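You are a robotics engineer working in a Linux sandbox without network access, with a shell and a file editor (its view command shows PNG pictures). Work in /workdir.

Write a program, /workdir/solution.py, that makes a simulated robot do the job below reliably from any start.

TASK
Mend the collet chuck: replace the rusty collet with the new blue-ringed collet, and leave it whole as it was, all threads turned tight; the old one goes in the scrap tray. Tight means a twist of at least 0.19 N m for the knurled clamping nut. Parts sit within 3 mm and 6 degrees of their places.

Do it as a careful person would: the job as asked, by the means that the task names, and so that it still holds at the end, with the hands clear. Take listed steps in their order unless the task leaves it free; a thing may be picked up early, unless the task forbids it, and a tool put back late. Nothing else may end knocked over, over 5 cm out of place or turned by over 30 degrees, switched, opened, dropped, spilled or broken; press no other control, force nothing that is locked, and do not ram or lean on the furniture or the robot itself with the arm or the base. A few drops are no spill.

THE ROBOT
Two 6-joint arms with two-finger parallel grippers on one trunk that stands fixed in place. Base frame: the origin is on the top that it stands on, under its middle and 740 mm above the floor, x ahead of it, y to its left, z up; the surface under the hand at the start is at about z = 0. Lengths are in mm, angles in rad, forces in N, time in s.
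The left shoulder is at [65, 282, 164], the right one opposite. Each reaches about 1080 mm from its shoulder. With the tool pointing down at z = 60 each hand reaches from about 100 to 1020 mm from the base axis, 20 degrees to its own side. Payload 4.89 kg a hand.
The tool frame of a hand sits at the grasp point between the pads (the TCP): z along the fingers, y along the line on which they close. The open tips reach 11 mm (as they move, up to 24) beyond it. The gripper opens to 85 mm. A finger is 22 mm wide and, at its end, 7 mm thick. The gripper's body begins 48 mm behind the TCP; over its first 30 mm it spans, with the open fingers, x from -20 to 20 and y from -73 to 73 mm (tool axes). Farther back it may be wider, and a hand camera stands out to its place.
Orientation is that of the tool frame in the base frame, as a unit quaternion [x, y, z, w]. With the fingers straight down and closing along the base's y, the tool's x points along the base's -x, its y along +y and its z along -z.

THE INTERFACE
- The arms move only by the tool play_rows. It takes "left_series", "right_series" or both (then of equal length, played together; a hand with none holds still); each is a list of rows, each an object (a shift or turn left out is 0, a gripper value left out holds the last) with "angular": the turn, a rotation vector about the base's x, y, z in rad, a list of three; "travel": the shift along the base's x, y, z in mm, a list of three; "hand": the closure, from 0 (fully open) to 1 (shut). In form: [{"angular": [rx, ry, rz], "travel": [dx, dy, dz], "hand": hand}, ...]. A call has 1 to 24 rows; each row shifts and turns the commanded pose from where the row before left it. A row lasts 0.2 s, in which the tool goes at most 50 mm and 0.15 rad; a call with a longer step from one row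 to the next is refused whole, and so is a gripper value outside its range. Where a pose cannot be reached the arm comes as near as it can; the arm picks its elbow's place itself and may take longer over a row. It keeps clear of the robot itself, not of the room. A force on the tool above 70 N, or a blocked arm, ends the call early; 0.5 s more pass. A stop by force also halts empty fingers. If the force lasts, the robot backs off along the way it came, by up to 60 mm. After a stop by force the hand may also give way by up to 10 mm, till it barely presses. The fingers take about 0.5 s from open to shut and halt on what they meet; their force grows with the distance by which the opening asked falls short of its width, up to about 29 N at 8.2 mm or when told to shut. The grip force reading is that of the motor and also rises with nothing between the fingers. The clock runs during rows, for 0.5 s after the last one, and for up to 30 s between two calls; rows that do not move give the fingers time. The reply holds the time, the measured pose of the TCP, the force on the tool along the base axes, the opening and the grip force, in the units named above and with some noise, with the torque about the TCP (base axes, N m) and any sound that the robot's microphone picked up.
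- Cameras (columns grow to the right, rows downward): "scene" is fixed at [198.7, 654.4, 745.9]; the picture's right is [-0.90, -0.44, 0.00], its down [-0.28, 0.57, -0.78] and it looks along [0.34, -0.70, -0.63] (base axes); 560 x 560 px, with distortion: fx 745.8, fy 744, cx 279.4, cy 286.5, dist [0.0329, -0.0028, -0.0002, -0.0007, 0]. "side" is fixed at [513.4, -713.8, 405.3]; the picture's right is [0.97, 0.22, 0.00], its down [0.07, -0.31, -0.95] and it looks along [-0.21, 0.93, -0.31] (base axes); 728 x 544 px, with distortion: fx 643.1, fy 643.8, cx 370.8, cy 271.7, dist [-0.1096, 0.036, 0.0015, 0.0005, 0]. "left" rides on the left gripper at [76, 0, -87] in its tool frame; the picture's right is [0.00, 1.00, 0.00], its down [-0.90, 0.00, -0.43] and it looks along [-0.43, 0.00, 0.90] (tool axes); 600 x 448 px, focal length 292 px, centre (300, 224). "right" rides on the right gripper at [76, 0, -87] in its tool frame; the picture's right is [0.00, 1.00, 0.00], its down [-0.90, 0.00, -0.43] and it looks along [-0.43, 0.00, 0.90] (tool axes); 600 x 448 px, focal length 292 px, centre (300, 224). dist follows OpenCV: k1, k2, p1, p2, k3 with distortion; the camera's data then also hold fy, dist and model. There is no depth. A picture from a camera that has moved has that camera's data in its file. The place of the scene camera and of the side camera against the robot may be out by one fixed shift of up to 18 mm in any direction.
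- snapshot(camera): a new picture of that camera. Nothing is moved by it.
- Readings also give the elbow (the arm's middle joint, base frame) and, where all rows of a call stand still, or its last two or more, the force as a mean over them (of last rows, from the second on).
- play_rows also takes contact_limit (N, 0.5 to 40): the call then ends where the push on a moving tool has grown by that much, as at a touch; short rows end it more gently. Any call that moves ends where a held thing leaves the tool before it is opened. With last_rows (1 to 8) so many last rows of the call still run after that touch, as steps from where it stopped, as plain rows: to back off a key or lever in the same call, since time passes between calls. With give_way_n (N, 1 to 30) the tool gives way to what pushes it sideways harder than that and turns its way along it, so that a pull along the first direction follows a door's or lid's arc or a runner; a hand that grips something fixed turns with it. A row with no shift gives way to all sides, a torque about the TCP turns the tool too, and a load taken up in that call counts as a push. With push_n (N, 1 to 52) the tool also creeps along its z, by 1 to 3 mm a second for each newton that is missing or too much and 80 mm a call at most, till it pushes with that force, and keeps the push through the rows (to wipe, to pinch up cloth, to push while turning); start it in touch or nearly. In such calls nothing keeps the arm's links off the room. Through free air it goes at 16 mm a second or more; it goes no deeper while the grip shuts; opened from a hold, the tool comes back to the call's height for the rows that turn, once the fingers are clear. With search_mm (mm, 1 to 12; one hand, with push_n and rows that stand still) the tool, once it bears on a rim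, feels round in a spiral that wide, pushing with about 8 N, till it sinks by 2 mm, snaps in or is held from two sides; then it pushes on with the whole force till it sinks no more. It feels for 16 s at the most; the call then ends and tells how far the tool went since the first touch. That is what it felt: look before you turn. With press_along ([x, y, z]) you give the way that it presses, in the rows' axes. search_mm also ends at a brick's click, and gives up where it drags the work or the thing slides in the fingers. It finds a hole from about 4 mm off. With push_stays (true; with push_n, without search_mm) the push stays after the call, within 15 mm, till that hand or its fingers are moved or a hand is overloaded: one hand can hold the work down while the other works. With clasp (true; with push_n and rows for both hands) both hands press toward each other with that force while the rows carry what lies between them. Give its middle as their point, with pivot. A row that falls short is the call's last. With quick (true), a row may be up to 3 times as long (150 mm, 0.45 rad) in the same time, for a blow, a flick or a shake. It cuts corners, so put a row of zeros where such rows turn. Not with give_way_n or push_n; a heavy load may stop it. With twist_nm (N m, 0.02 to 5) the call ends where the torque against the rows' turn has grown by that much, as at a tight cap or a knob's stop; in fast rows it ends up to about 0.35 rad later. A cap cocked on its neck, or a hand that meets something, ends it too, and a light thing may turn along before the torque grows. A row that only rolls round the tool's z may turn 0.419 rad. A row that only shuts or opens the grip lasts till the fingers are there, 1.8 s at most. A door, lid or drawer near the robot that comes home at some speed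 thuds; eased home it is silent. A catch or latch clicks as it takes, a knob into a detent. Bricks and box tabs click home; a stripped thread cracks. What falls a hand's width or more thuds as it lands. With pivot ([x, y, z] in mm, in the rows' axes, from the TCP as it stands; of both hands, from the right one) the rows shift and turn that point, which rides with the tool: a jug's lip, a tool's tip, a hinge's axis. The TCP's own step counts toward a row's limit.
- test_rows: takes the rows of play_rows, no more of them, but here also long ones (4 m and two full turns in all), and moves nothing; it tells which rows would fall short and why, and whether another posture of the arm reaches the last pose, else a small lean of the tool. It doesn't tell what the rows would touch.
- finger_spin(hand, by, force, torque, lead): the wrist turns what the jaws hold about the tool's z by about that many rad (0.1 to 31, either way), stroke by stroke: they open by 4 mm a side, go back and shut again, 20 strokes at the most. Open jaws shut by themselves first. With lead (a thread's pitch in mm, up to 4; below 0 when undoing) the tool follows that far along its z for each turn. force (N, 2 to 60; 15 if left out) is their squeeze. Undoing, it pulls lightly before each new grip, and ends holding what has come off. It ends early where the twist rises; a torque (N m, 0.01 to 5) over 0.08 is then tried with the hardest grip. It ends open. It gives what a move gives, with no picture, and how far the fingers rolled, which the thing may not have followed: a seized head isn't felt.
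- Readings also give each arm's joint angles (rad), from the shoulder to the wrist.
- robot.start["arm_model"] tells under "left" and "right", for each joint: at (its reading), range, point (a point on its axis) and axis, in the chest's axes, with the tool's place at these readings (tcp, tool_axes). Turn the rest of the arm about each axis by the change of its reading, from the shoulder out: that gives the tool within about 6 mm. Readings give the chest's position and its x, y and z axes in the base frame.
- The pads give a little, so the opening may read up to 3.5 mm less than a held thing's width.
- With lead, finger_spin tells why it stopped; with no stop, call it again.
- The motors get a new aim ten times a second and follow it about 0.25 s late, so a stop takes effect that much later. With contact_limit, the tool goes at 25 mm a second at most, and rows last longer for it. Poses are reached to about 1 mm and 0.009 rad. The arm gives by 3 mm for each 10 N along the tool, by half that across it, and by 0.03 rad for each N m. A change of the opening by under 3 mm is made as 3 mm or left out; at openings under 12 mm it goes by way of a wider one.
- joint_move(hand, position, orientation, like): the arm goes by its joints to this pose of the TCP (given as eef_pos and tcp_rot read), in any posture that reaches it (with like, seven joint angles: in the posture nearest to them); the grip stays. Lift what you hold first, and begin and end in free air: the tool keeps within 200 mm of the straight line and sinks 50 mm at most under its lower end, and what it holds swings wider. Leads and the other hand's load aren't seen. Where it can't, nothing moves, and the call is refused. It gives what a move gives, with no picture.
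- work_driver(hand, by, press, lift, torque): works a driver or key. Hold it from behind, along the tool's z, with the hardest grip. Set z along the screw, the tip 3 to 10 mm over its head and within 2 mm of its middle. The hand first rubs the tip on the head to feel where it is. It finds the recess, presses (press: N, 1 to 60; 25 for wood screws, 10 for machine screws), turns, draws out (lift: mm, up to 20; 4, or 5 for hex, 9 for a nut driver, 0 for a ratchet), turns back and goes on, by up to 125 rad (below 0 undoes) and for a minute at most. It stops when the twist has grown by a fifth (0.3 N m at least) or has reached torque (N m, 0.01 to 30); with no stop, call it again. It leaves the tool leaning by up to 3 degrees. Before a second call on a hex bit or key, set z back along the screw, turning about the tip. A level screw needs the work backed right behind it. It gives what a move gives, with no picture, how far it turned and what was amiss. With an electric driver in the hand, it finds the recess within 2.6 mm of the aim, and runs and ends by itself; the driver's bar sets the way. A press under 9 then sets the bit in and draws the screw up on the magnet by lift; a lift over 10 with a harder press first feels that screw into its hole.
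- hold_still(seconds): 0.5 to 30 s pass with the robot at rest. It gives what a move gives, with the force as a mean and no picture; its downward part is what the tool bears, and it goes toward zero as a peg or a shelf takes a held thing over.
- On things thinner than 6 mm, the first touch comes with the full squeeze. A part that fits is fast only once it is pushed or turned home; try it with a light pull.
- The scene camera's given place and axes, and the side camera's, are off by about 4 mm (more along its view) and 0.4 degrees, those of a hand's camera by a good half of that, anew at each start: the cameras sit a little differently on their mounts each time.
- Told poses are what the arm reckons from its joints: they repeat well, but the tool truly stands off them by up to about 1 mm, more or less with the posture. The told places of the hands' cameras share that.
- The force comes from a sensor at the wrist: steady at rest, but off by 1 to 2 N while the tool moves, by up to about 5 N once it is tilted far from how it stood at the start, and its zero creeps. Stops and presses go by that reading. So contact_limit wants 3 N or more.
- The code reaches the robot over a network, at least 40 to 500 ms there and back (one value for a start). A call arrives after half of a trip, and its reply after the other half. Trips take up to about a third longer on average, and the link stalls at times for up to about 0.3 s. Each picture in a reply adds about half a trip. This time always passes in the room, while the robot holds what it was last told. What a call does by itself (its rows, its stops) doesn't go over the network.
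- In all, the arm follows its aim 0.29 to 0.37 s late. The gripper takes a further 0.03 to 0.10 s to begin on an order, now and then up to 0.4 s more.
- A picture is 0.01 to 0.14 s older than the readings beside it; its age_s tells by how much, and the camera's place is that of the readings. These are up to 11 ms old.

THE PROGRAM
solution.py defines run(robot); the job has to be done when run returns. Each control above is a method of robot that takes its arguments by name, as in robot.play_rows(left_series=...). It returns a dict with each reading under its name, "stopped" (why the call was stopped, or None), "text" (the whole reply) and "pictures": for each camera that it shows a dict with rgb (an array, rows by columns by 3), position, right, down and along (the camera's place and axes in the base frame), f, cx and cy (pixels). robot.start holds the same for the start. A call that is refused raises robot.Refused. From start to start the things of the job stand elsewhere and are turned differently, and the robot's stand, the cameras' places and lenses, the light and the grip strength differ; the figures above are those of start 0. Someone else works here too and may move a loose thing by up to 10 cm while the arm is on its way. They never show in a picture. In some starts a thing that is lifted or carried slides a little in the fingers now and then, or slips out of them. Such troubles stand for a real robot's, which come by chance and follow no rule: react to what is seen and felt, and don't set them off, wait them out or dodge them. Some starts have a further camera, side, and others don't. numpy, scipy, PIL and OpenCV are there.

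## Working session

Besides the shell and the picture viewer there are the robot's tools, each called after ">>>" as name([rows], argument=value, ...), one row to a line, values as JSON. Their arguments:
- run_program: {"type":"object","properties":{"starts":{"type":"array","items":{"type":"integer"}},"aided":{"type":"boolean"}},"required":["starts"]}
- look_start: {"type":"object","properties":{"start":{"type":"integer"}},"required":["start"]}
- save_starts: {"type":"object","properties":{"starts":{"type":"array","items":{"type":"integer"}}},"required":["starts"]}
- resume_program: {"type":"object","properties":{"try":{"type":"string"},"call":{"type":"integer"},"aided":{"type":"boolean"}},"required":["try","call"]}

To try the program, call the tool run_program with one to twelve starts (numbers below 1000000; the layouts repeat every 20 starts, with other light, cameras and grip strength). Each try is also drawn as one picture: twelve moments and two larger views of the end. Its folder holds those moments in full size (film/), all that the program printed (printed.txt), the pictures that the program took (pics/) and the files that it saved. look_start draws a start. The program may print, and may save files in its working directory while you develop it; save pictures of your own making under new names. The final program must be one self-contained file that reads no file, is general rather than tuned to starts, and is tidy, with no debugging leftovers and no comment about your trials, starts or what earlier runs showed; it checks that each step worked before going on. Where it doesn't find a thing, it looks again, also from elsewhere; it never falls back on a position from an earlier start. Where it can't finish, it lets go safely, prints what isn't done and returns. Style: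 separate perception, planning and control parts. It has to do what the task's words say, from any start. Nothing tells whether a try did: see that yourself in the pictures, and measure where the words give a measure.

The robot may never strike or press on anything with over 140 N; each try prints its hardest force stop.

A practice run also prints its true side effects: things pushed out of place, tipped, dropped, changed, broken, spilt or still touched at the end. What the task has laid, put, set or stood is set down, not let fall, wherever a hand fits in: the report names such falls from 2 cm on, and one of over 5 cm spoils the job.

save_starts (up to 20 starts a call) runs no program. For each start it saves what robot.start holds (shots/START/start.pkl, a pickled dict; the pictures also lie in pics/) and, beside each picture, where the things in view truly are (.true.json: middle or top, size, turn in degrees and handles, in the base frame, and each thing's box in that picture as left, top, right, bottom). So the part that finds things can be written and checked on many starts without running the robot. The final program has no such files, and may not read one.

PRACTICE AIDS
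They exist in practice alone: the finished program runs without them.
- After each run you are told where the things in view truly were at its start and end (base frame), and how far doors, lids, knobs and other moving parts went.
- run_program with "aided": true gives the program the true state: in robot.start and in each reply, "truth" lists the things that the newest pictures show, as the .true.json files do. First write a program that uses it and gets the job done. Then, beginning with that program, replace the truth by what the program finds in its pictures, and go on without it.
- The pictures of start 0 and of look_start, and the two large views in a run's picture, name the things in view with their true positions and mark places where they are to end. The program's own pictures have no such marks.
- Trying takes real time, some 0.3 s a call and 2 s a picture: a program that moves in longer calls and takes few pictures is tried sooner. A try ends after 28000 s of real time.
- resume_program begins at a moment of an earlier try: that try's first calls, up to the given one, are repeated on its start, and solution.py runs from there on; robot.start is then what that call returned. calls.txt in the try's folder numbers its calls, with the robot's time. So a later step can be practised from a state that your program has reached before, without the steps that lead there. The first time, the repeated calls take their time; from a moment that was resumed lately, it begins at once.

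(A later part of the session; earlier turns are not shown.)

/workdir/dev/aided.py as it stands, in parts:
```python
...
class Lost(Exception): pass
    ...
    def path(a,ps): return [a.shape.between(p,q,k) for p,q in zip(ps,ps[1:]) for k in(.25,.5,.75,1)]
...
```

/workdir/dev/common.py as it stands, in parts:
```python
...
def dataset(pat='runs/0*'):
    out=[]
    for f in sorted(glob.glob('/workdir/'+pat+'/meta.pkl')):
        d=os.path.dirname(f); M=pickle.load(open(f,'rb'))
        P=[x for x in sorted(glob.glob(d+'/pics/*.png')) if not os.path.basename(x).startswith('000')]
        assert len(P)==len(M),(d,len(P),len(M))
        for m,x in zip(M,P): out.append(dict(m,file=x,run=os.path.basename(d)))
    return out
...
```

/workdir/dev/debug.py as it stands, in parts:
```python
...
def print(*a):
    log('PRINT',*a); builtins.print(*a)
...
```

>>> run_program(starts=[9,4,14,15,16,17,18,19])

```text
start 9: the program ran to its end; ended at 618 s after 199 calls; force stops 0; side effects: none; picture: runs/016_start9/film.png
truly, at the start (base frame, mm): new blue-ringed collet middle [375.0, 50.0, 22.0], turned 42.0 degrees; brass thrust ring middle [270.0, -50.0, 94.0], turned -90.0 degrees; knurled clamping nut middle [270.0, -50.0, 85.0], turned -90.0 degrees; scrap tray top [186.0, -264.0, 4.0], turned -104.0 degrees; new green-ringed collet middle [290.0, 136.0, 27.0], turned -90.0 degrees; leaflet middle [563.0, -133.0, 133.0], turned -85.0 degrees; new yellow-ringed collet middle [290.0, 264.0, 27.0], turned -90.0 degrees
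truly, at the end (base frame, mm): new blue-ringed collet middle [270.0, -50.0, 69.0], turned 41.0 degrees; brass thrust ring middle [270.0, -51.0, 94.0], turned -90.0 degrees; knurled clamping nut middle [270.0, -50.0, 85.0], turned 64.0 degrees; rusty collet middle [204.0, -263.0, 26.0], turned -158.0 degrees; scrap tray top [186.0, -264.0, 4.0], turned -104.0 degrees; leaflet middle [563.0, -133.0, 133.0], turned -85.0 degrees; new green-ringed collet middle [290.0, 136.0, 27.0], turned -90.0 degrees; scrap tray middle [186.0, -264.0, 15.0], turned -104.0 degrees; new yellow-ringed collet middle [290.0, 264.0, 27.0], turned -90.0 degrees
Done: find the chuck, the scrap tray and the new collet.
Done: take off the nut.
Done: take off the thrust ring.
Done: put the rusty collet in the tray.
Done: put in the new collet.
Done: put on the thrust ring.
Done: put on the nut and tighten it.
The nut bore a twist of 0.46 N m.

start 4: the program ran to its end; ended at 754 s after 244 calls; force stops 0; side effects: none; picture: runs/016_start4/film.png
truly, at the start (base frame, mm): new blue-ringed collet middle [98.0, 235.0, 22.0], turned -154.0 degrees; brass thrust ring middle [220.0, 100.0, 94.0], turned -90.0 degrees; knurled clamping nut middle [220.0, 100.0, 85.0], turned -90.0 degrees; rusty collet middle [220.0, 100.0, 69.0], turned -90.0 degrees; scrap tray top [204.0, -133.0, 4.0], turned -61.0 degrees; leaflet middle [497.0, 158.0, 133.0], turned -82.0 degrees; new yellow-ringed collet middle [240.0, 414.0, 27.0], turned -90.0 degrees; scrap tray middle [204.0, -133.0, 15.0], turned -61.0 degrees; new green-ringed collet middle [240.0, 286.0, 27.0], turned -90.0 degrees; masking tape middle [560.0, 620.0, 13.0], turned -72.0 degrees
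truly, at the end (base frame, mm): new blue-ringed collet middle [220.0, 99.0, 69.0], turned -154.0 degrees; brass thrust ring middle [220.0, 99.0, 94.0], turned -90.0 degrees; knurled clamping nut middle [220.0, 100.0, 85.0], turned -16.0 degrees; rusty collet middle [198.0, -130.0, 26.0], turned -112.0 degrees; scrap tray top [204.0, -133.0, 4.0], turned -61.0 degrees; new green-ringed collet middle [240.0, 286.0, 27.0], turned -90.0 degrees; scrap tray middle [204.0, -133.0, 15.0], turned -61.0 degrees; leaflet middle [497.0, 158.0, 133.0], turned -82.0 degrees; new yellow-ringed collet middle [240.0, 414.0, 27.0], turned -90.0 degrees
Done: find the chuck, the scrap tray and the new collet.
Done: take off the nut.
Done: take off the thrust ring.
Done: put the rusty collet in the tray.
Done: put in the new collet.
Done: put on the thrust ring.
Done: put on the nut and tighten it.
The nut bore a twist of 0.34 N m.

start 14: the program ran to its end; ended at 561 s after 195 calls; force stops 0; side effects: none; picture: runs/016_start14/film.png
truly, at the start (base frame, mm): new blue-ringed collet middle [297.0, 62.0, 22.0], turned -149.0 degrees; brass thrust ring middle [220.0, -50.0, 94.0], turned -90.0 degrees; knurled clamping nut middle [220.0, -50.0, 85.0], turned -90.0 degrees; scrap tray top [240.0, -298.0, 4.0], turned -129.0 degrees; leaflet middle [487.0, -117.0, 133.0], turned -79.0 degrees; new green-ringed collet middle [240.0, 136.0, 27.0], turned -90.0 degrees; new yellow-ringed collet middle [240.0, 264.0, 27.0], turned -90.0 degrees
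truly, at the end (base frame, mm): new blue-ringed collet middle [220.0, -50.0, 69.0], turned -173.0 degrees; brass thrust ring middle [220.0, -50.0, 94.0], turned -90.0 degrees; knurled clamping nut middle [220.0, -50.0, 85.0], turned 0.0 degrees; rusty collet middle [241.0, -297.0, 26.0], turned -113.0 degrees; scrap tray top [240.0, -298.0, 4.0], turned -129.0 degrees; new green-ringed collet middle [240.0, 136.0, 27.0], turned -90.0 degrees; leaflet middle [487.0, -117.0, 133.0], turned -79.0 degrees; scrap tray middle [240.0, -298.0, 15.0], turned -129.0 degrees; new yellow-ringed collet middle [240.0, 264.0, 27.0], turned -90.0 degrees
Done: find the chuck, the scrap tray and the new collet.
Done: take off the nut.
Done: take off the thrust ring.
Done: put the rusty collet in the tray.
Done: put in the new collet.
Done: put on the thrust ring.
Done: put on the nut and tighten it.
The nut bore a twist of 0.52 N m.

start 15: the program ran to its end; ended at 590 s after 204 calls; force stops 0; side effects: none; picture: runs/016_start15/film.png
truly, at the start (base frame, mm): new blue-ringed collet middle [442.0, 275.0, 22.0], turned 37.0 degrees; brass thrust ring middle [320.0, 50.0, 94.0], turned -90.0 degrees; knurled clamping nut middle [320.0, 50.0, 85.0], turned -90.0 degrees; rusty collet middle [320.0, 50.0, 69.0], turned -90.0 degrees; scrap tray top [278.0, -262.0, 4.0], turned -115.0 degrees; new yellow-ringed collet middle [340.0, 364.0, 27.0], turned -90.0 degrees; new green-ringed collet middle [340.0, 236.0, 27.0], turned -90.0 degrees; leaflet middle [634.0, 60.0, 133.0], turned -97.0 degrees; masking tape middle [660.0, 570.0, 13.0], turned -72.0 degrees; scrap tray middle [278.0, -262.0, 15.0], turned -115.0 degrees
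truly, at the end (base frame, mm): new blue-ringed collet middle [320.0, 50.0, 69.0], turned -8.0 degrees; brass thrust ring middle [320.0, 50.0, 94.0], turned 23.0 degrees; knurled clamping nut middle [320.0, 50.0, 85.0], turned 3.0 degrees; rusty collet middle [280.0, -262.0, 26.0], turned -140.0 degrees; scrap tray top [278.0, -262.0, 4.0], turned -115.0 degrees; new green-ringed collet middle [340.0, 236.0, 27.0], turned -90.0 degrees; leaflet middle [634.0, 60.0, 133.0], turned -97.0 degrees; new yellow-ringed collet middle [340.0, 364.0, 27.0], turned -90.0 degrees
Done: find the chuck, the scrap tray and the new collet.
Done: take off the nut.
The thrust ring: it slipped out of the fingers.
Done: take off the thrust ring.
Done: put the rusty collet in the tray.
Done: put in the new collet.
Done: put on the thrust ring.
Done: put on the nut and tighten it.
The nut bore a twist of 0.31 N m.

start 16: the program ran to its end; ended at 681 s after 280 calls; force stops 0; side effects: collet ring on the floor; picture: runs/016_start16/film.png
truly, at the start (base frame, mm): new blue-ringed collet middle [238.0, 90.0, 22.0], turned 87.0 degrees; brass thrust ring middle [320.0, -100.0, 94.0], turned -90.0 degrees; knurled clamping nut middle [320.0, -100.0, 85.0], turned -90.0 degrees; rusty collet middle [320.0, -100.0, 69.0], turned -90.0 degrees; scrap tray top [448.0, -353.0, 4.0], turned -93.0 degrees; leaflet middle [547.0, -13.0, 133.0], turned -95.0 degrees; scrap tray middle [448.0, -353.0, 15.0], turned -93.0 degrees; new green-ringed collet middle [340.0, 86.0, 27.0], turned -90.0 degrees
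truly, at the end (base frame, mm): new blue-ringed collet middle [320.0, -100.0, 69.0], turned 88.0 degrees; knurled clamping nut middle [281.0, -263.0, 19.0], turned 3.0 degrees; rusty collet middle [451.0, -358.0, 26.0], turned -90.0 degrees; scrap tray top [448.0, -353.0, 4.0], turned -93.0 degrees; leaflet middle [547.0, -13.0, 133.0], turned -95.0 degrees; scrap tray middle [448.0, -353.0, 15.0], turned -93.0 degrees; new green-ringed collet middle [340.0, 86.0, 27.0], turned -90.0 degrees
Done: find the chuck, the scrap tray and the new collet.
Done: take off the nut.
Done: take off the thrust ring.
The rusty collet: it slipped out of the fingers.
Done: put the rusty collet in the tray.
Done: put in the new collet.
The thrust ring: it slipped out of the fingers.
The thrust ring: it slipped out of the fingers.
Stopped: the thrust ring is not to be seen. Not done: put on the thrust ring; put on the nut and tighten it.

start 17: the program ran to its end; ended at 624 s after 198 calls; force stops 0; side effects: none; picture: runs/016_start17/film.png
truly, at the start (base frame, mm): new blue-ringed collet middle [232.0, -218.0, 22.0], turned -61.0 degrees; brass thrust ring middle [270.0, -100.0, 94.0], turned -90.0 degrees; knurled clamping nut middle [270.0, -100.0, 85.0], turned -90.0 degrees; rusty collet middle [270.0, -100.0, 69.0], turned -90.0 degrees; scrap tray top [293.0, -408.0, 4.0], turned -76.0 degrees; leaflet middle [502.0, -61.0, 133.0], turned -86.0 degrees; new green-ringed collet middle [290.0, 86.0, 27.0], turned -90.0 degrees; new yellow-ringed collet middle [290.0, 214.0, 27.0], turned -90.0 degrees
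truly, at the end (base frame, mm): new blue-ringed collet middle [270.0, -100.0, 69.0], turned -60.0 degrees; brass thrust ring middle [270.0, -100.0, 94.0], turned -67.0 degrees; knurled clamping nut middle [270.0, -100.0, 85.0], turned 3.0 degrees; rusty collet middle [292.0, -408.0, 26.0], turned -113.0 degrees; scrap tray top [293.0, -408.0, 4.0], turned -76.0 degrees; new yellow-ringed collet middle [290.0, 214.0, 27.0], turned -90.0 degrees; leaflet middle [502.0, -61.0, 133.0], turned -86.0 degrees; new green-ringed collet middle [290.0, 86.0, 27.0], turned -90.0 degrees
Done: find the chuck, the scrap tray and the new collet.
Done: take off the nut.
Done: take off the thrust ring.
Done: put the rusty collet in the tray.
Done: put in the new collet.
Done: put on the thrust ring.
Done: put on the nut and tighten it.
The nut bore a twist of 0.40 N m.

start 18: the program ran to its end; ended at 656 s after 206 calls; force stops 0; side effects: none; picture: runs/016_start18/film.png
truly, at the start (base frame, mm): new blue-ringed collet middle [318.0, 142.0, 22.0], turned -70.0 degrees; brass thrust ring middle [220.0, -50.0, 94.0], turned -90.0 degrees; knurled clamping nut middle [220.0, -50.0, 85.0], turned -90.0 degrees; scrap tray top [135.0, -244.0, 4.0], turned -94.0 degrees; leaflet middle [494.0, -35.0, 133.0], turned -94.0 degrees
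truly, at the end (base frame, mm): new blue-ringed collet middle [220.0, -50.0, 69.0], turned -70.0 degrees; brass thrust ring middle [220.0, -50.0, 94.0], turned -45.0 degrees; knurled clamping nut middle [220.0, -50.0, 85.0], turned 2.0 degrees; rusty collet middle [134.0, -246.0, 26.0], turned -68.0 degrees; scrap tray top [135.0, -244.0, 4.0], turned -94.0 degrees; new green-ringed collet middle [240.0, 136.0, 27.0], turned -90.0 degrees; leaflet middle [494.0, -35.0, 133.0], turned -94.0 degrees; scrap tray middle [135.0, -244.0, 15.0], turned -94.0 degrees; new yellow-ringed collet middle [240.0, 264.0, 27.0], turned -90.0 degrees
Done: find the chuck, the scrap tray and the new collet.
Done: take off the nut.
Done: take off the thrust ring.
Done: put the rusty collet in the tray.
Done: put in the new collet.
Done: put on the thrust ring.
Done: put on the nut and tighten it.
The nut bore a twist of 0.40 N m.

start 19: the program ran to its end; ended at 557 s after 192 calls; force stops 0; side effects: none; picture: runs/016_start19/film.png
truly, at the start (base frame, mm): new blue-ringed collet middle [369.0, 230.0, 22.0], turned 138.0 degrees; brass thrust ring middle [270.0, 50.0, 94.0], turned -90.0 degrees; knurled clamping nut middle [270.0, 50.0, 85.0], turned -90.0 degrees; rusty collet middle [270.0, 50.0, 69.0], turned -90.0 degrees; scrap tray top [302.0, -173.0, 4.0], turned -125.0 degrees; leaflet middle [572.0, 118.0, 133.0], turned -81.0 degrees; scrap tray middle [302.0, -173.0, 15.0], turned -125.0 degrees; new green-ringed collet middle [290.0, 236.0, 27.0], turned -90.0 degrees; new yellow-ringed collet middle [290.0, 364.0, 27.0], turned -90.0 degrees
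truly, at the end (base frame, mm): new blue-ringed collet middle [270.0, 50.0, 69.0], turned 138.0 degrees; brass thrust ring middle [270.0, 49.0, 94.0], turned -90.0 degrees; knurled clamping nut middle [270.0, 50.0, 85.0], turned 1.0 degrees; rusty collet middle [302.0, -175.0, 26.0], turned -135.0 degrees; scrap tray top [302.0, -173.0, 4.0], turned -125.0 degrees; new green-ringed collet middle [290.0, 236.0, 27.0], turned -90.0 degrees; leaflet middle [572.0, 118.0, 133.0], turned -81.0 degrees; scrap tray middle [302.0, -173.0, 15.0], turned -125.0 degrees; new yellow-ringed collet middle [290.0, 364.0, 27.0], turned -90.0 degrees
Done: find the chuck, the scrap tray and the new collet.
Done: take off the nut.
Done: take off the thrust ring.
Done: put the rusty collet in the tray.
Done: put in the new collet.
Done: put on the thrust ring.
Done: put on the nut and tighten it.
The nut bore a twist of 0.33 N m.
```

```bash
cd /workdir; grep -n -B7 -A9 "slipped" runs/016_start16/log.txt | cut -c1-175 | head -70; echo; grep -h -B4 -A4 "slipped" runs/016_start15/log.txt runs/013_start2/log.txt | cut -c1-175
```

```text
111-      find_on_chuck rusty collet [318.8, -100.1, 69.1] tilt 0.00 fit 0.54 d [-0.5, -0.4, 0.1] col 0.98 (0.1s)
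112-107 l reach_for/close_in/move 339.9 [318.8, -100.8, 138.7] -0.79 0.0 F [0.1, 0.5, -0.9] Tz 0.0 w 60.0  
113-108 l reach_for/close_in/feel_to 342.4 [318.8, -100.2, 103.9] -0.79 0.0 F [0.0, 0.0, -0.4] Tz 0.0 w 60.0  
114-109   LOOK left
115-      find_on_chuck rusty collet [318.9, -100.1, 69.4] tilt 0.01 fit 0.52 d [-0.4, -0.5, 0.4] col 0.96 (0.1s)
116-110 l run/fetch/grip 344.3 [319.1, -99.8, 104.2] -0.79 0.0 F [0.9, 1.2, -0.2] Tz -0.02 w 31.9  
117-111 l run/fetch/move 346.4 [318.6, -99.8, 165.7] -0.79 0.0 F [-0.2, -0.5, -1.8] Tz -0.04 w 0.0  stopped in row 7 (left hand): the held thing left the tool; the commanded p
118:PRINT The rusty collet: it slipped out of the fingers.
119-112 l run/recover/grip 348.0 [318.7, -99.9, 165.6] -0.79 0.0 F [-0.3, -0.2, -1.9] Tz -0.03 w 60.9  
120-113   LOOK left
121-      find_on_chuck rusty collet [318.9, -99.9, 68.7] tilt 0.01 fit 0.52 d [-0.4, -0.2, -0.3] col 0.99 (0.1s)
122-115 l go/travel/move 351.3 [318.8, -99.7, 158.3] -0.78 0.0 F [0.1, -0.3, -0.6] Tz -0.01 w 60.9  
123-116   LOOK left
124-      find_on_chuck rusty collet [319.0, -99.7, 68.7] tilt 0.01 fit 0.53 d [-0.3, -0.1, -0.3] col 0.99 (0.1s)
125-117 l reach_for/close_in/move 353.4 [318.6, -99.6, 139.3] -0.78 0.0 F [0.2, -0.2, -0.5] Tz 0.02 w 60.9  
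126-118 l reach_for/close_in/feel_to 355.9 [319.8, -99.5, 102.8] -0.78 0.0 F [-0.5, -0.5, -0.4] Tz 0.0 w 60.9  
127-119   LOOK left
--
174-      find_loose thrust ring [153.8, -118.7, 4.7] tilt 0.00 fit 0.74  col 1.00 (0.2s)
175-160 l reach_for/close_in/move 434.4 [153.9, -118.3, 59.8] -1.17 -0.0 F [0.0, 0.3, -1.2] Tz 0.01 w 68.7  
176-161 l reach_for/close_in/feel_to 437.0 [153.9, -118.3, 24.0] -1.17 -0.0 F [-0.3, -0.6, -0.6] Tz -0.01 w 68.7  
177-162   LOOK left
178-      find_loose thrust ring [154.0, -118.7, 4.7] tilt 0.00 fit 0.73  col 1.00 (0.2s)
179-163 l run/fetch/grip 439.9 [153.9, -118.3, 24.2] -1.17 -0.0 F [0.0, 0.1, -1.0] Tz 0.01 w 39.7  
180-164 l run/fetch/move 442.5 [153.8, -118.1, 116.9] -1.17 0.0 F [0.5, 0.3, -1.2] Tz -0.02 w 0.0  stopped in row 10 (left hand): the held thing left the tool; the commanded 
181:PRINT The thrust ring: it slipped out of the fingers.
182-165 l run/recover/grip 444.1 [153.9, -118.2, 116.6] -1.17 0.0 F [0.5, 0.1, -1.4] Tz -0.02 w 67.9  
183-166 l recover/back_off/move 446.4 [153.3, -118.3, 171.9] -1.17 0.0 F [0.2, 0.0, -1.2] Tz -0.02 w 67.9  
184-167   LOOK left
185-      find_loose thrust ring [156.8, -118.0, 4.7] tilt 0.00 fit 0.76  col 1.00 (0.3s)
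186-169 l go/travel/move 449.9 [157.1, -117.7, 78.9] -1.18 -0.0 F [-0.4, -0.2, -0.3] Tz 0.01 w 67.9  
187-170   LOOK left
188-      find_loose thrust ring [157.0, -118.1, 4.7] tilt 0.00 fit 0.74  col 1.00 (0.3s)
189-171 l reach_for/close_in/move 452.2 [157.3, -117.7, 59.6] -1.17 0.0 F [0.4, -1.0, -0.3] Tz 0.01 w 67.9  
190-172 l reach_for/close_in/feel_to 454.9 [156.9, -117.7, 23.8] -1.17 0.0 F [-0.4, -0.5, -0.5] Tz 0.01 w 67.9  
191-173   LOOK left
192-      find_loose thrust ring [157.2, -118.4, 4.7] tilt 0.00 fit 0.74  col 1.00 (0.2s)
193-174 l run/fetch/grip 457.6 [156.9, -117.8, 23.9] -1.17 -0.0 F [-0.5, -0.8, -0.5] Tz 0.01 w 40.0  
194-175 l run/fetch/move 461.8 [157.3, -118.0, 167.7] -1.17 -0.0 F [-0.3, -0.2, -1.6] Tz -0.02 w 40.0  
195-177 l go/travel/move 464.8 [317.8, -99.2, 167.9] -0.79 0.01 F [0.3, 0.2, -0.8] Tz -0.02 w 0.0  stopped in row 9 (left hand): the held thing left the tool; the commanded p
196:PRINT The thrust ring: it slipped out of the fingers.
197-178 l run/recover/grip 466.4 [317.9, -99.3, 167.7] -0.79 0.0 F [-0.4, 0.0, -0.8] Tz -0.02 w 68.4  
198-179   LOOK left
199-      find_on_chuck thrust ring None  (0.1s)
200-      find_loose thrust ring None  (0.7s)
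201-181 l go/travel/move 471.1 [317.8, -99.4, 168.2] 0.0 0.0 F [-0.1, -0.9, -1.5] Tz -0.01 w 85.3  
202-182   LOOK left
203-      find_on_chuck thrust ring None  (0.1s)
204-      find_loose thrust ring None  (0.6s)
205-184 l travel/travel/move 475.8 [317.4, -99.3, 339.4] -0.0 0.0 F [0.3, -0.7, -1.5] Tz -0.01 w 85.3  

      find_on_chuck thrust ring [319.9, 49.5, 94.0] tilt 0.01 fit 0.70 d [-0.1, -0.1, -0.3] col 1.00 (0.1s)
93 l run/fetch/grip 296.0 [319.5, 49.5, 114.1] -0.78 -0.0 F [0.1, -1.0, 0.3] Tz 0.0 w 39.5  
94 l run/fetch/move 298.2 [319.5, 49.8, 167.5] -0.78 0.0 F [0.1, 0.0, -1.4] Tz -0.01 w 39.5  
96 l go/travel/move 300.3 [276.5, 114.4, 167.5] -0.63 -0.01 F [0.8, -0.7, 0.0] Tz -0.01 w 0.0  stopped in row 5 (left hand): the held thing left the tool; the commanded p
PRINT The thrust ring: it slipped out of the fingers.
97 l run/recover/grip 301.7 [276.3, 114.4, 167.3] -0.63 -0.01 F [0.8, -0.7, 0.0] Tz -0.01 w 68.9  
98   LOOK left
      find_loose thrust ring None  (0.6s)
100 l go/travel/move 305.7 [276.4, 114.3, 167.8] 0.0 -0.0 F [-0.7, -0.1, -0.2] Tz -0.01 w 85.1  
--
125   LOOK left
      find_loose thrust ring [405.8, -154.0, 4.7] tilt 0.00 fit 0.71  col 1.00 (0.2s)
126 l run/fetch/grip 398.0 [405.5, -154.2, 23.3] -0.79 -0.0 F [0.1, 0.3, 0.9] Tz 0.02 w 40.7  
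127 l run/fetch/move 400.1 [405.4, -154.2, 87.2] -0.79 -0.0 F [0.0, 0.4, 0.4] Tz 0.01 w 0.0  stopped in row 8 (left hand): the held thing left the tool; the commanded p
PRINT The thrust ring: it slipped out of the fingers.
128 l run/recover/grip 401.7 [405.4, -154.3, 87.4] -0.79 -0.0 F [-0.2, 0.6, 0.2] Tz 0.0 w 68.0  
129 l recover/back_off/move 403.9 [405.4, -154.4, 141.8] -0.79 -0.0 F [-0.4, 1.0, 0.0] Tz 0.01 w 68.0  
130   LOOK left
      find_loose thrust ring [403.8, -155.8, 4.7] tilt 0.00 fit 0.74  col 1.00 (0.3s)
```

```bash
cd /workdir && for r in runs/013_* runs/015_* runs/016_*; do echo -n "${r#runs/}: "; grep -hE "find_held|slipped" $r/log.txt | sed -E 's/.*find_held (.).*tilt ([0-9.]+) fit [0-9.]+ d (\[[^]]*\]).*/\1\3t\2/; s/PRINT The (.).*/SLIP-\1/' | tr -d ' ' | tr '\n' ' '; echo; done; grep -A12 "96 l go/travel/move 300.3" runs/016_start15/log.txt | cut -c1-150 | tail -4; grep find_loose runs/016_start15/log.txt | grep thrust | head -8
```

```text
013_start0: n[-0.4,-0.9,-4.1]t0.00 t[-0.2,-0.7,0.1]t0.01 r[0.5,-1.2,-1.5]t0.02 n[-0.2,-1.0,0.5]t0.01 t[-0.6,-0.7,0.1]t0.02 n[-1.1,-0.4,0.5]t0.01 
013_start13: n[-0.9,-0.0,0.1]t0.01 t[-0.5,-0.6,0.9]t0.01 r[0.1,-1.0,-1.3]t0.01 n[-0.1,-0.0,-0.1]t0.01 n[-0.3,0.8,0.9]t0.01 
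013_start2: n[0.2,-0.8,-1.5]t0.00 t[-0.2,-0.8,0.2]t0.01 r[0.4,-0.9,-3.8]t0.01 n[-0.6,-0.3,0.2]t0.00 SLIP-t t[-0.3,-0.2,0.3]t0.01 n[-0.7,0.2,1.0]t0.01 
013_start4: 
015_start1: n[-1.2,0.9,-0.6]t0.01 t[-0.4,0.8,0.4]t0.01 r[0.4,-0.0,-0.7]t0.02 
015_start10: n[0.3,-0.3,-1.1]t0.01 t[0.3,-0.4,0.5]t0.01 r[0.3,-1.0,-0.9]t0.01 
015_start11: n[-1.0,0.1,-1.6]t0.02 t[-0.7,-0.1,0.5]t0.00 r[-0.2,-0.8,-1.0]t0.01 
015_start12: n[-0.3,-0.7,-3.4]t0.01 t[-0.7,-0.1,0.4]t0.01 r[-0.3,-0.4,-0.6]t0.00 
015_start13: n[-0.5,0.0,-4.2]t0.03 t[-0.5,-0.3,0.9]t0.00 r[0.1,-0.9,-1.5]t0.01 
015_start3: n[0.5,0.5,0.1]t0.02 t[-0.4,0.5,0.3]t0.01 r[0.6,0.8,-0.4]t0.01 
015_start4: n[-0.7,1.2,-0.7]t0.01 t[-0.7,0.3,1.0]t0.01 r[-0.3,-0.6,-1.4]t0.01 
015_start5: n[1.2,0.1,-2.4]t0.03 t[0.5,1.2,-0.0]t0.00 r[0.9,0.5,-0.5]t0.01 
015_start6: n[0.2,0.3,-1.1]t0.02 t[0.3,0.3,-1.5]t0.02 r[0.3,-0.3,-1.3]t0.02 r[0.2,0.1,0.8]t0.01 
015_start7: n[-0.5,1.0,-1.0]t0.02 t[0.0,0.4,-0.1]t0.01 r[0.3,-0.3,-1.4]t0.01 
015_start8: n[-1.2,0.4,-2.3]t0.01 t[-0.8,-0.4,0.5]t0.01 r[-0.7,-1.1,-0.8]t0.01 
015_start9: n[-0.8,1.6,-2.0]t0.01 t[0.5,0.4,-0.7]t0.02 r[0.5,-0.5,-1.1]t0.01 r[0.1,0.5,0.0]t0.01 r[-0.6,-0.1,0.2]t0.01 r[0.0,0.2,0.2]t0.01 r[-0.1,0.1,-0.4]t0.00 r[-0.1,0.2,0.1]t0.01 r[-0.2,0.4,0.0]t0.01 
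016_start14: n[-0.3,-0.5,-0.3]t0.01 t[-0.6,-0.6,0.5]t0.02 r[-0.2,-0.3,-1.1]t0.01 n[0.0,-0.6,-0.7]t0.00 t[-0.4,-0.2,0.1]t0.01 n[-0.4,-0.0,0.1]t0.01 
016_start15: n[-1.0,0.5,-0.2]t0.01 SLIP-t r[-0.6,-0.3,-1.1]t0.01 n[-0.0,-0.7,0.5]t0.01 t[-0.4,-0.3,0.3]t0.00 n[-0.4,0.1,1.2]t0.00 
016_start16: n[-1.0,0.8,-1.6]t0.01 t[-0.6,0.3,0.3]t0.00 SLIP-r r[-0.4,0.1,-4.5]t0.01 n[-0.2,-0.5,0.3]t0.00 SLIP-t SLIP-t 
016_start17: n[0.9,-0.6,-0.4]t0.02 t[0.3,-0.5,-0.3]t0.00 r[-0.2,0.1,-0.1]t0.02 n[0.1,-0.3,-0.4]t0.01 t[-0.2,-0.3,0.3]t0.00 n[-0.2,-0.2,0.5]t0.00 
016_start18: n[-0.2,0.2,-2.6]t0.01 t[-0.3,0.2,-0.2]t0.01 r[-1.9,-2.2,1.9]t0.12 r[-0.0,0.5,-0.5]t0.00 r[-0.2,0.2,0.3]t0.00 n[0.3,0.0,-0.6]t0.00 t[0.0,0.1,-0.5]t0.01 n[-0.4,-0.5,-0.1]t0.01 
016_start19: n[0.4,-0.4,-1.2]t0.02 t[0.3,0.2,-0.7]t0.02 r[1.0,0.5,-1.3]t0.01 n[0.7,0.2,-0.3]t0.00 t[-0.0,0.0,-0.3]t0.01 n[-0.5,-0.6,0.3]t0.01 
016_start4: n[-1.1,0.2,-0.0]t0.01 t[-0.9,0.3,0.6]t0.01 r[-0.5,-0.8,-0.7]t0.01 n[-0.5,0.0,-0.2]t0.00 n[-0.1,0.1,0.0]t0.00 t[0.1,-0.3,0.8]t0.01 n[-0.3,-1.0,1.6]t0.01 
016_start9: n[-0.1,1.4,-2.0]t0.01 t[0.8,-0.0,0.2]t0.02 r[-0.2,0.0,-0.3]t0.01 n[0.4,0.3,0.5]t0.02 t[0.3,0.3,0.4]t0.01 n[0.4,0.4,0.0]t0.01 
104   LOOK left
      find_loose thrust ring [120.3, 125.1, 4.7] tilt 0.00 fit 0.58  col 0.83 (0.2s)
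PRINT Done: take off the thrust ring.
106 l go/travel/move 317.9 [319.9, 49.9, 167.9] -0.0 -0.0 F [0.2, -0.4, -0.1] Tz 0.02 w 60.5  
      find_loose thrust ring None  (0.6s)
      find_loose thrust ring None  (0.7s)
      find_loose thrust ring [120.3, 125.1, 4.7] tilt 0.00 fit 0.58  col 0.83 (0.2s)
      find_loose thrust ring [119.7, 124.4, 4.7] tilt 0.00 fit 0.71  col 1.00 (0.2s)
      find_loose thrust ring [119.7, 124.3, 4.7] tilt 0.00 fit 0.69  col 1.00 (0.1s)
```

View /workdir/runs/016_start16/film.png

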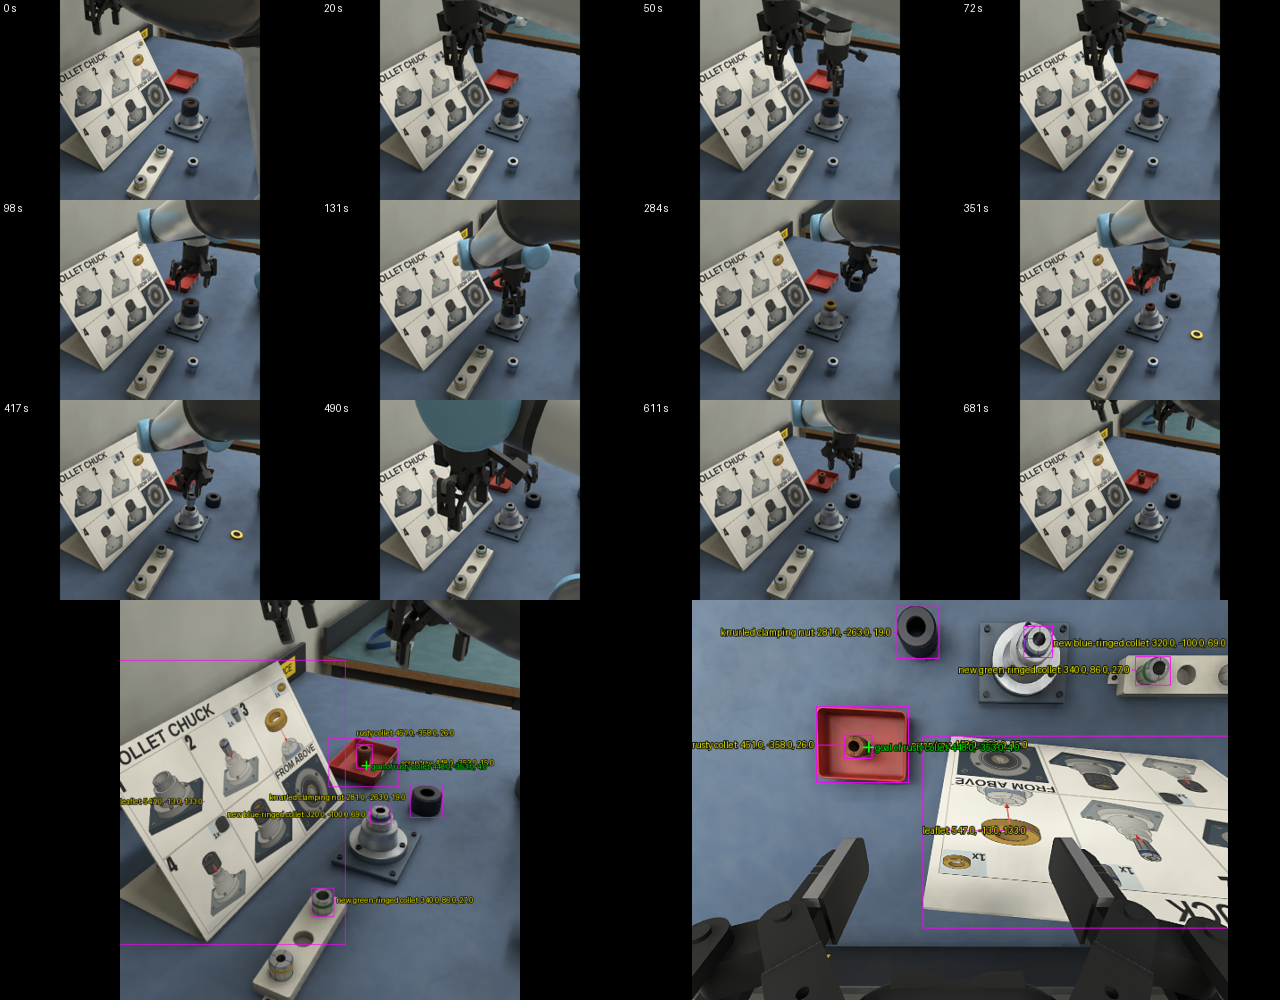

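```bash
cd /workdir && python3 - <<'E'
import sys; sys.path.insert(0,'dev')
from common import *
R={}
for m in dataset():
    if m['tag'].startswith('held'):
        n=m['tag'].split('_')[1]
        if n in m['truth']: t=m['truth'][n]; R.setdefault(m['run'],[]).append('%s%s:%.1f/%d'%(n,'0' if '0' in m['tag'] else '',m['at'][2]-t['centre'][2],t['tilt']))
for r in R: print(r,' '.join(R[r]))
E
for s in 10 13 16; do grep -B4 -A2 LOST runs/011_start$s/log.txt | cut -c1-170; done; cat runs/012_start16/log.txt | cut -c1-200 | head -30
```

```text
008_start1 nut:13.8/0 ring:19.2/0 old:33.8/0 new0:33.3/0 new:32.6/0 ring0:20.1/0 ring:20.3/1 nut0:11.1/0 nut:11.2/1
008_start4 nut:-30.6/0 ring:-48.8/0 old:15.6/0 new0:177.6/0 new:133.0/0 ring0:18.3/0 ring:18.6/0 nut0:10.8/0 nut:10.2/0
008_start6 nut:13.9/1 ring:18.6/1 old:33.8/0 new0:33.6/0 new:33.5/0 ring0:19.8/0 ring:19.8/0 nut0:11.4/0 nut:11.5/0
011_start10 nut:12.7/1
011_start13 nut:13.3/1
011_start16 nut:11.9/1
011_start2 nut:12.4/0 ring:19.6/1 old:33.0/0 new0:33.9/0 new:33.7/0 ring0:20.0/0 ring:20.2/0 nut0:10.9/0 nut:10.7/0
011_start3 nut:11.6/1 ring:18.9/0 old:33.0/0 new0:33.3/1 new:33.3/1 ring0:19.0/0 ring:18.8/0 nut0:10.3/0 nut:10.2/0
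011_start5 nut:12.8/0 ring:19.0/0 old:35.0/0 new0:33.0/0 new:32.8/1 ring0:19.5/0 ring:19.2/0 nut0:11.8/0 nut:11.2/0
011_start7 nut:14.1/1 ring:18.6/0 old:32.8/1 new0:33.1/0 new:33.1/1 ring0:19.6/0 ring:20.6/0 nut0:11.3/0 nut:10.5/0
011_start8 nut:12.6/1 ring:18.7/1 old:33.8/0 new0:33.1/0 new:33.2/0 ring0:19.3/0 ring:19.4/1 nut0:11.2/0 nut:10.7/0
l grip 218.3 [270.0, 100.0, 112.1] 0.0 F [0.0, 1.1, -0.2] w 40.9 
park 25 64.56991789068653
r mv 221.8 [338.2, -224.8, 340.0] 0.2 F [0.4, 0.1, -0.2] w 85.1 
l mv 223.2 [270.0, 100.0, 140.2] -0.0 F [0.0, 0.8, -0.5] w 0.0 ['stopped in row 3 (left hand): the held thing left the tool; the commanded pose is now the measured one']
LOST
  LOOK lost {'new': ([188.0, 355.0, 22.0], 0), 'ring': ([270.0, 100.0, 94.0], 0), 'nut': ([211.0, -40.0, 19.0], 0), 'old': ([270.0, 100.0, 69.0], 0), 'tray': ([382.0, -21
l mv 225.4 [269.8, 100.1, 200.0] -0.0 F [-0.4, 0.0, -1.2] w 85.1 
r grip 235.7 [270.1, 0.3, 112.9] 0.01 F [-0.8, 0.1, 0.8] w 40.8 
park 25 67.55488013297207
l mv 238.9 [338.6, 224.5, 480.3] -0.21 F [0.0, -0.3, -0.5] w 85.1 
r mv 240.5 [270.0, 0.3, 140.3] 0.01 F [0.5, -0.4, 0.5] w 0.0 ['stopped in row 3 (right hand): the held thing left the tool; the commanded pose is now the measured one']
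LOST
  LOOK lost {'new': ([136.0, 20.0, 22.0], 0), 'ring': ([270.0, 1.0, 94.0], 0), 'nut': ([211.0, -140.0, 19.0], 0), 'old': ([270.0, -1.0, 69.0], 0), 'tray': ([408.0, -270.0
r mv 242.2 [269.6, 0.1, 200.2] 0.01 F [-0.3, -0.2, 0.9] w 85.1 
  LOOK chuck_ring {'new': ([238.0, 90.0, 22.0], 0), 'ring': ([320.0, -100.0, 94.0], 0), 'nut': ([180.0, -160.0, 19.0], 0), 'old': ([320.0, -100.0, 69.0], 0), 'tray': ([44
l mv 221.1 [320.3, -99.8, 112.7] -0.0 F [0.6, -0.1, -0.1] w 60.3 
l grip 223.2 [320.3, -99.8, 112.9] -0.0 F [0.2, 0.5, -0.3] w 40.9 
l mv 225.1 [320.0, -99.9, 139.7] -0.0 F [-0.2, 0.2, -1.0] w 0.0 ['stopped in row 3 (left hand): the held thing left the tool; the commanded pose is now the measured one']
LOST
  LOOK lost {'new': ([238.0, 90.0, 22.0], 0), 'ring': ([320.0, -99.0, 94.0], 0), 'nut': ([180.0, -160.0, 19.0], 0), 'old': ([320.0, -100.0, 69.0], 0), 'tray': ([448.0, -3
l mv 227.7 [319.6, -99.7, 200.2] 0.0 F [0.3, -0.3, -1.3] w 85.3 
s t 223.2 [320.1, -100.2, 112.7] [-0.    -0.002  0.006] F [0.2, 0.5, -0.3] T [-0.06, 0.03, -0.03] w 40.9 30.0 j6 0.878 
lift t 224.9 [320.2, -100.1, 139.8] [-0.    -0.002  0.006] F [0.2, -0.7, -0.8] T [0.09, 0.02, -0.03] w 0.0 21.7 j6 0.878 stopped in row 3 (left hand): the held thing left the tool; the commanded pose 
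{'name': 'brass thrust ring', 'centre': [320.0, -101.0, 94.0], 'size': [41.0, 41.0, 9.0], 'yaw': -90.0, 'tilt': 0, 'foot_top_z': [90.0, 99.0]}
grip t 226.9 [320.2, -100.1, 139.9] [-0.    -0.002  0.006] F [0.3, -0.2, -0.9] T [0.05, 0.04, -0.04] w 59.7 0.1 j6 0.878 
go[ 320.  -100.   112.7] t 229.4 [320.4, -100.2, 113.3] [-0.    -0.002  0.006] F [0.4, -0.5, -1.0] T [0.07, 0.05, 0.01] w 59.7 0.0 j6 0.878 
grip t 231.7 [320.5, -100.3, 113.5] [-0.    -0.002  0.006] F [-0.3, -0.2, 1.6] T [0.0, 0.0, -0.01] w 40.9 29.9 j6 0.876 
lift t 233.2 [320.2, -100.2, 139.9] [-0.    -0.002  0.008] F [-0.1, 0.3, -1.9] T [-0.03, -0.02, -0.03] w 40.9 30.0 j6 0.878 
{'name': 'brass thrust ring', 'centre': [320.0, -100.0, 121.0], 'size': [41.0, 41.0, 9.0], 'yaw': -90.0, 'tilt': 2, 'foot_top_z': [116.0, 126.0]}
go[ 320 -100  108] t 236.8 [320.4, -100.3, 113.5] [-0.    -0.002  0.008] F [0.1, 0.3, 0.0] T [-0.01, 0.01, 0.0] w 40.9 29.4 j6 0.878 stopped in row 11 (left hand): the force on the tool changed by as 
grip t 238.2 [320.4, -100.1, 113.4] [-0.    -0.002  0.008] F [0.4, 0.1, -1.3] T [-0.02, 0.05, 0.0] w 60.0 0.1 j6 0.876 
go[ 320.  -100.   112.7] t 239.5 [319.9, -99.3, 112.4] [-0.    -0.002  0.008] F [0.2, -0.2, -0.6] T [0.03, 0.04, -0.02] w 60.0 0.0 j6 0.876 
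grip t 241.5 [319.9, -99.5, 112.6] [-0.    -0.002  0.008] F [0.6, 0.2, -0.5] T [0.0, 0.09, -0.03] w 40.9 29.8 j6 0.876 
lift t 243.1 [319.8, -99.5, 139.8] [-0.    -0.002  0.008] F [0.3, -0.1, -2.1] T [0.02, 0.03, -0.01] w 40.9 29.6 j6 0.876 
{'name': 'brass thrust ring', 'centre': [320.0, -100.0, 121.0], 'size': [41.0, 41.0, 9.0], 'yaw': -90.0, 'tilt': 1, 'foot_top_z': [117.0, 126.0]}
go[ 320 -100  108] t 246.8 [319.6, -100.1, 112.5] [-0.    -0.002  0.008] F [0.1, -0.1, -0.4] T [0.04, 0.01, -0.01] w 40.9 29.6 j6 0.878 stopped in row 11 (left hand): the force on the tool changed by 
grip t 248.1 [319.6, -100.1, 112.5] [-0.    -0.002  0.008] F [0.1, -0.2, -0.9] T [0.03, 0.03, -0.01] w 60.0 0.1 j6 0.878 
go[ 320.  -100.   112.7] t 249.5 [319.5, -100.1, 112.5] [-0.    -0.002  0.008] F [0.2, -0.1, -1.1] T [0.03, 0.05, -0.01] w 60.0 0.1 j6 0.878 
grip t 251.5 [320.1, -99.9, 112.6] [-0.    -0.004  0.006] F [0.5, -0.3, -0.8] T [0.04, 0.05, -0.01] w 40.9 29.5 j6 0.876 
grip t 252.8 [320.1, -99.9, 112.6] [-0.    -0.002  0.006] F [0.7, -0.5, -0.1] T [0.08, 0.1, -0.01] w 60.0 0.0 j6 0.876 
```

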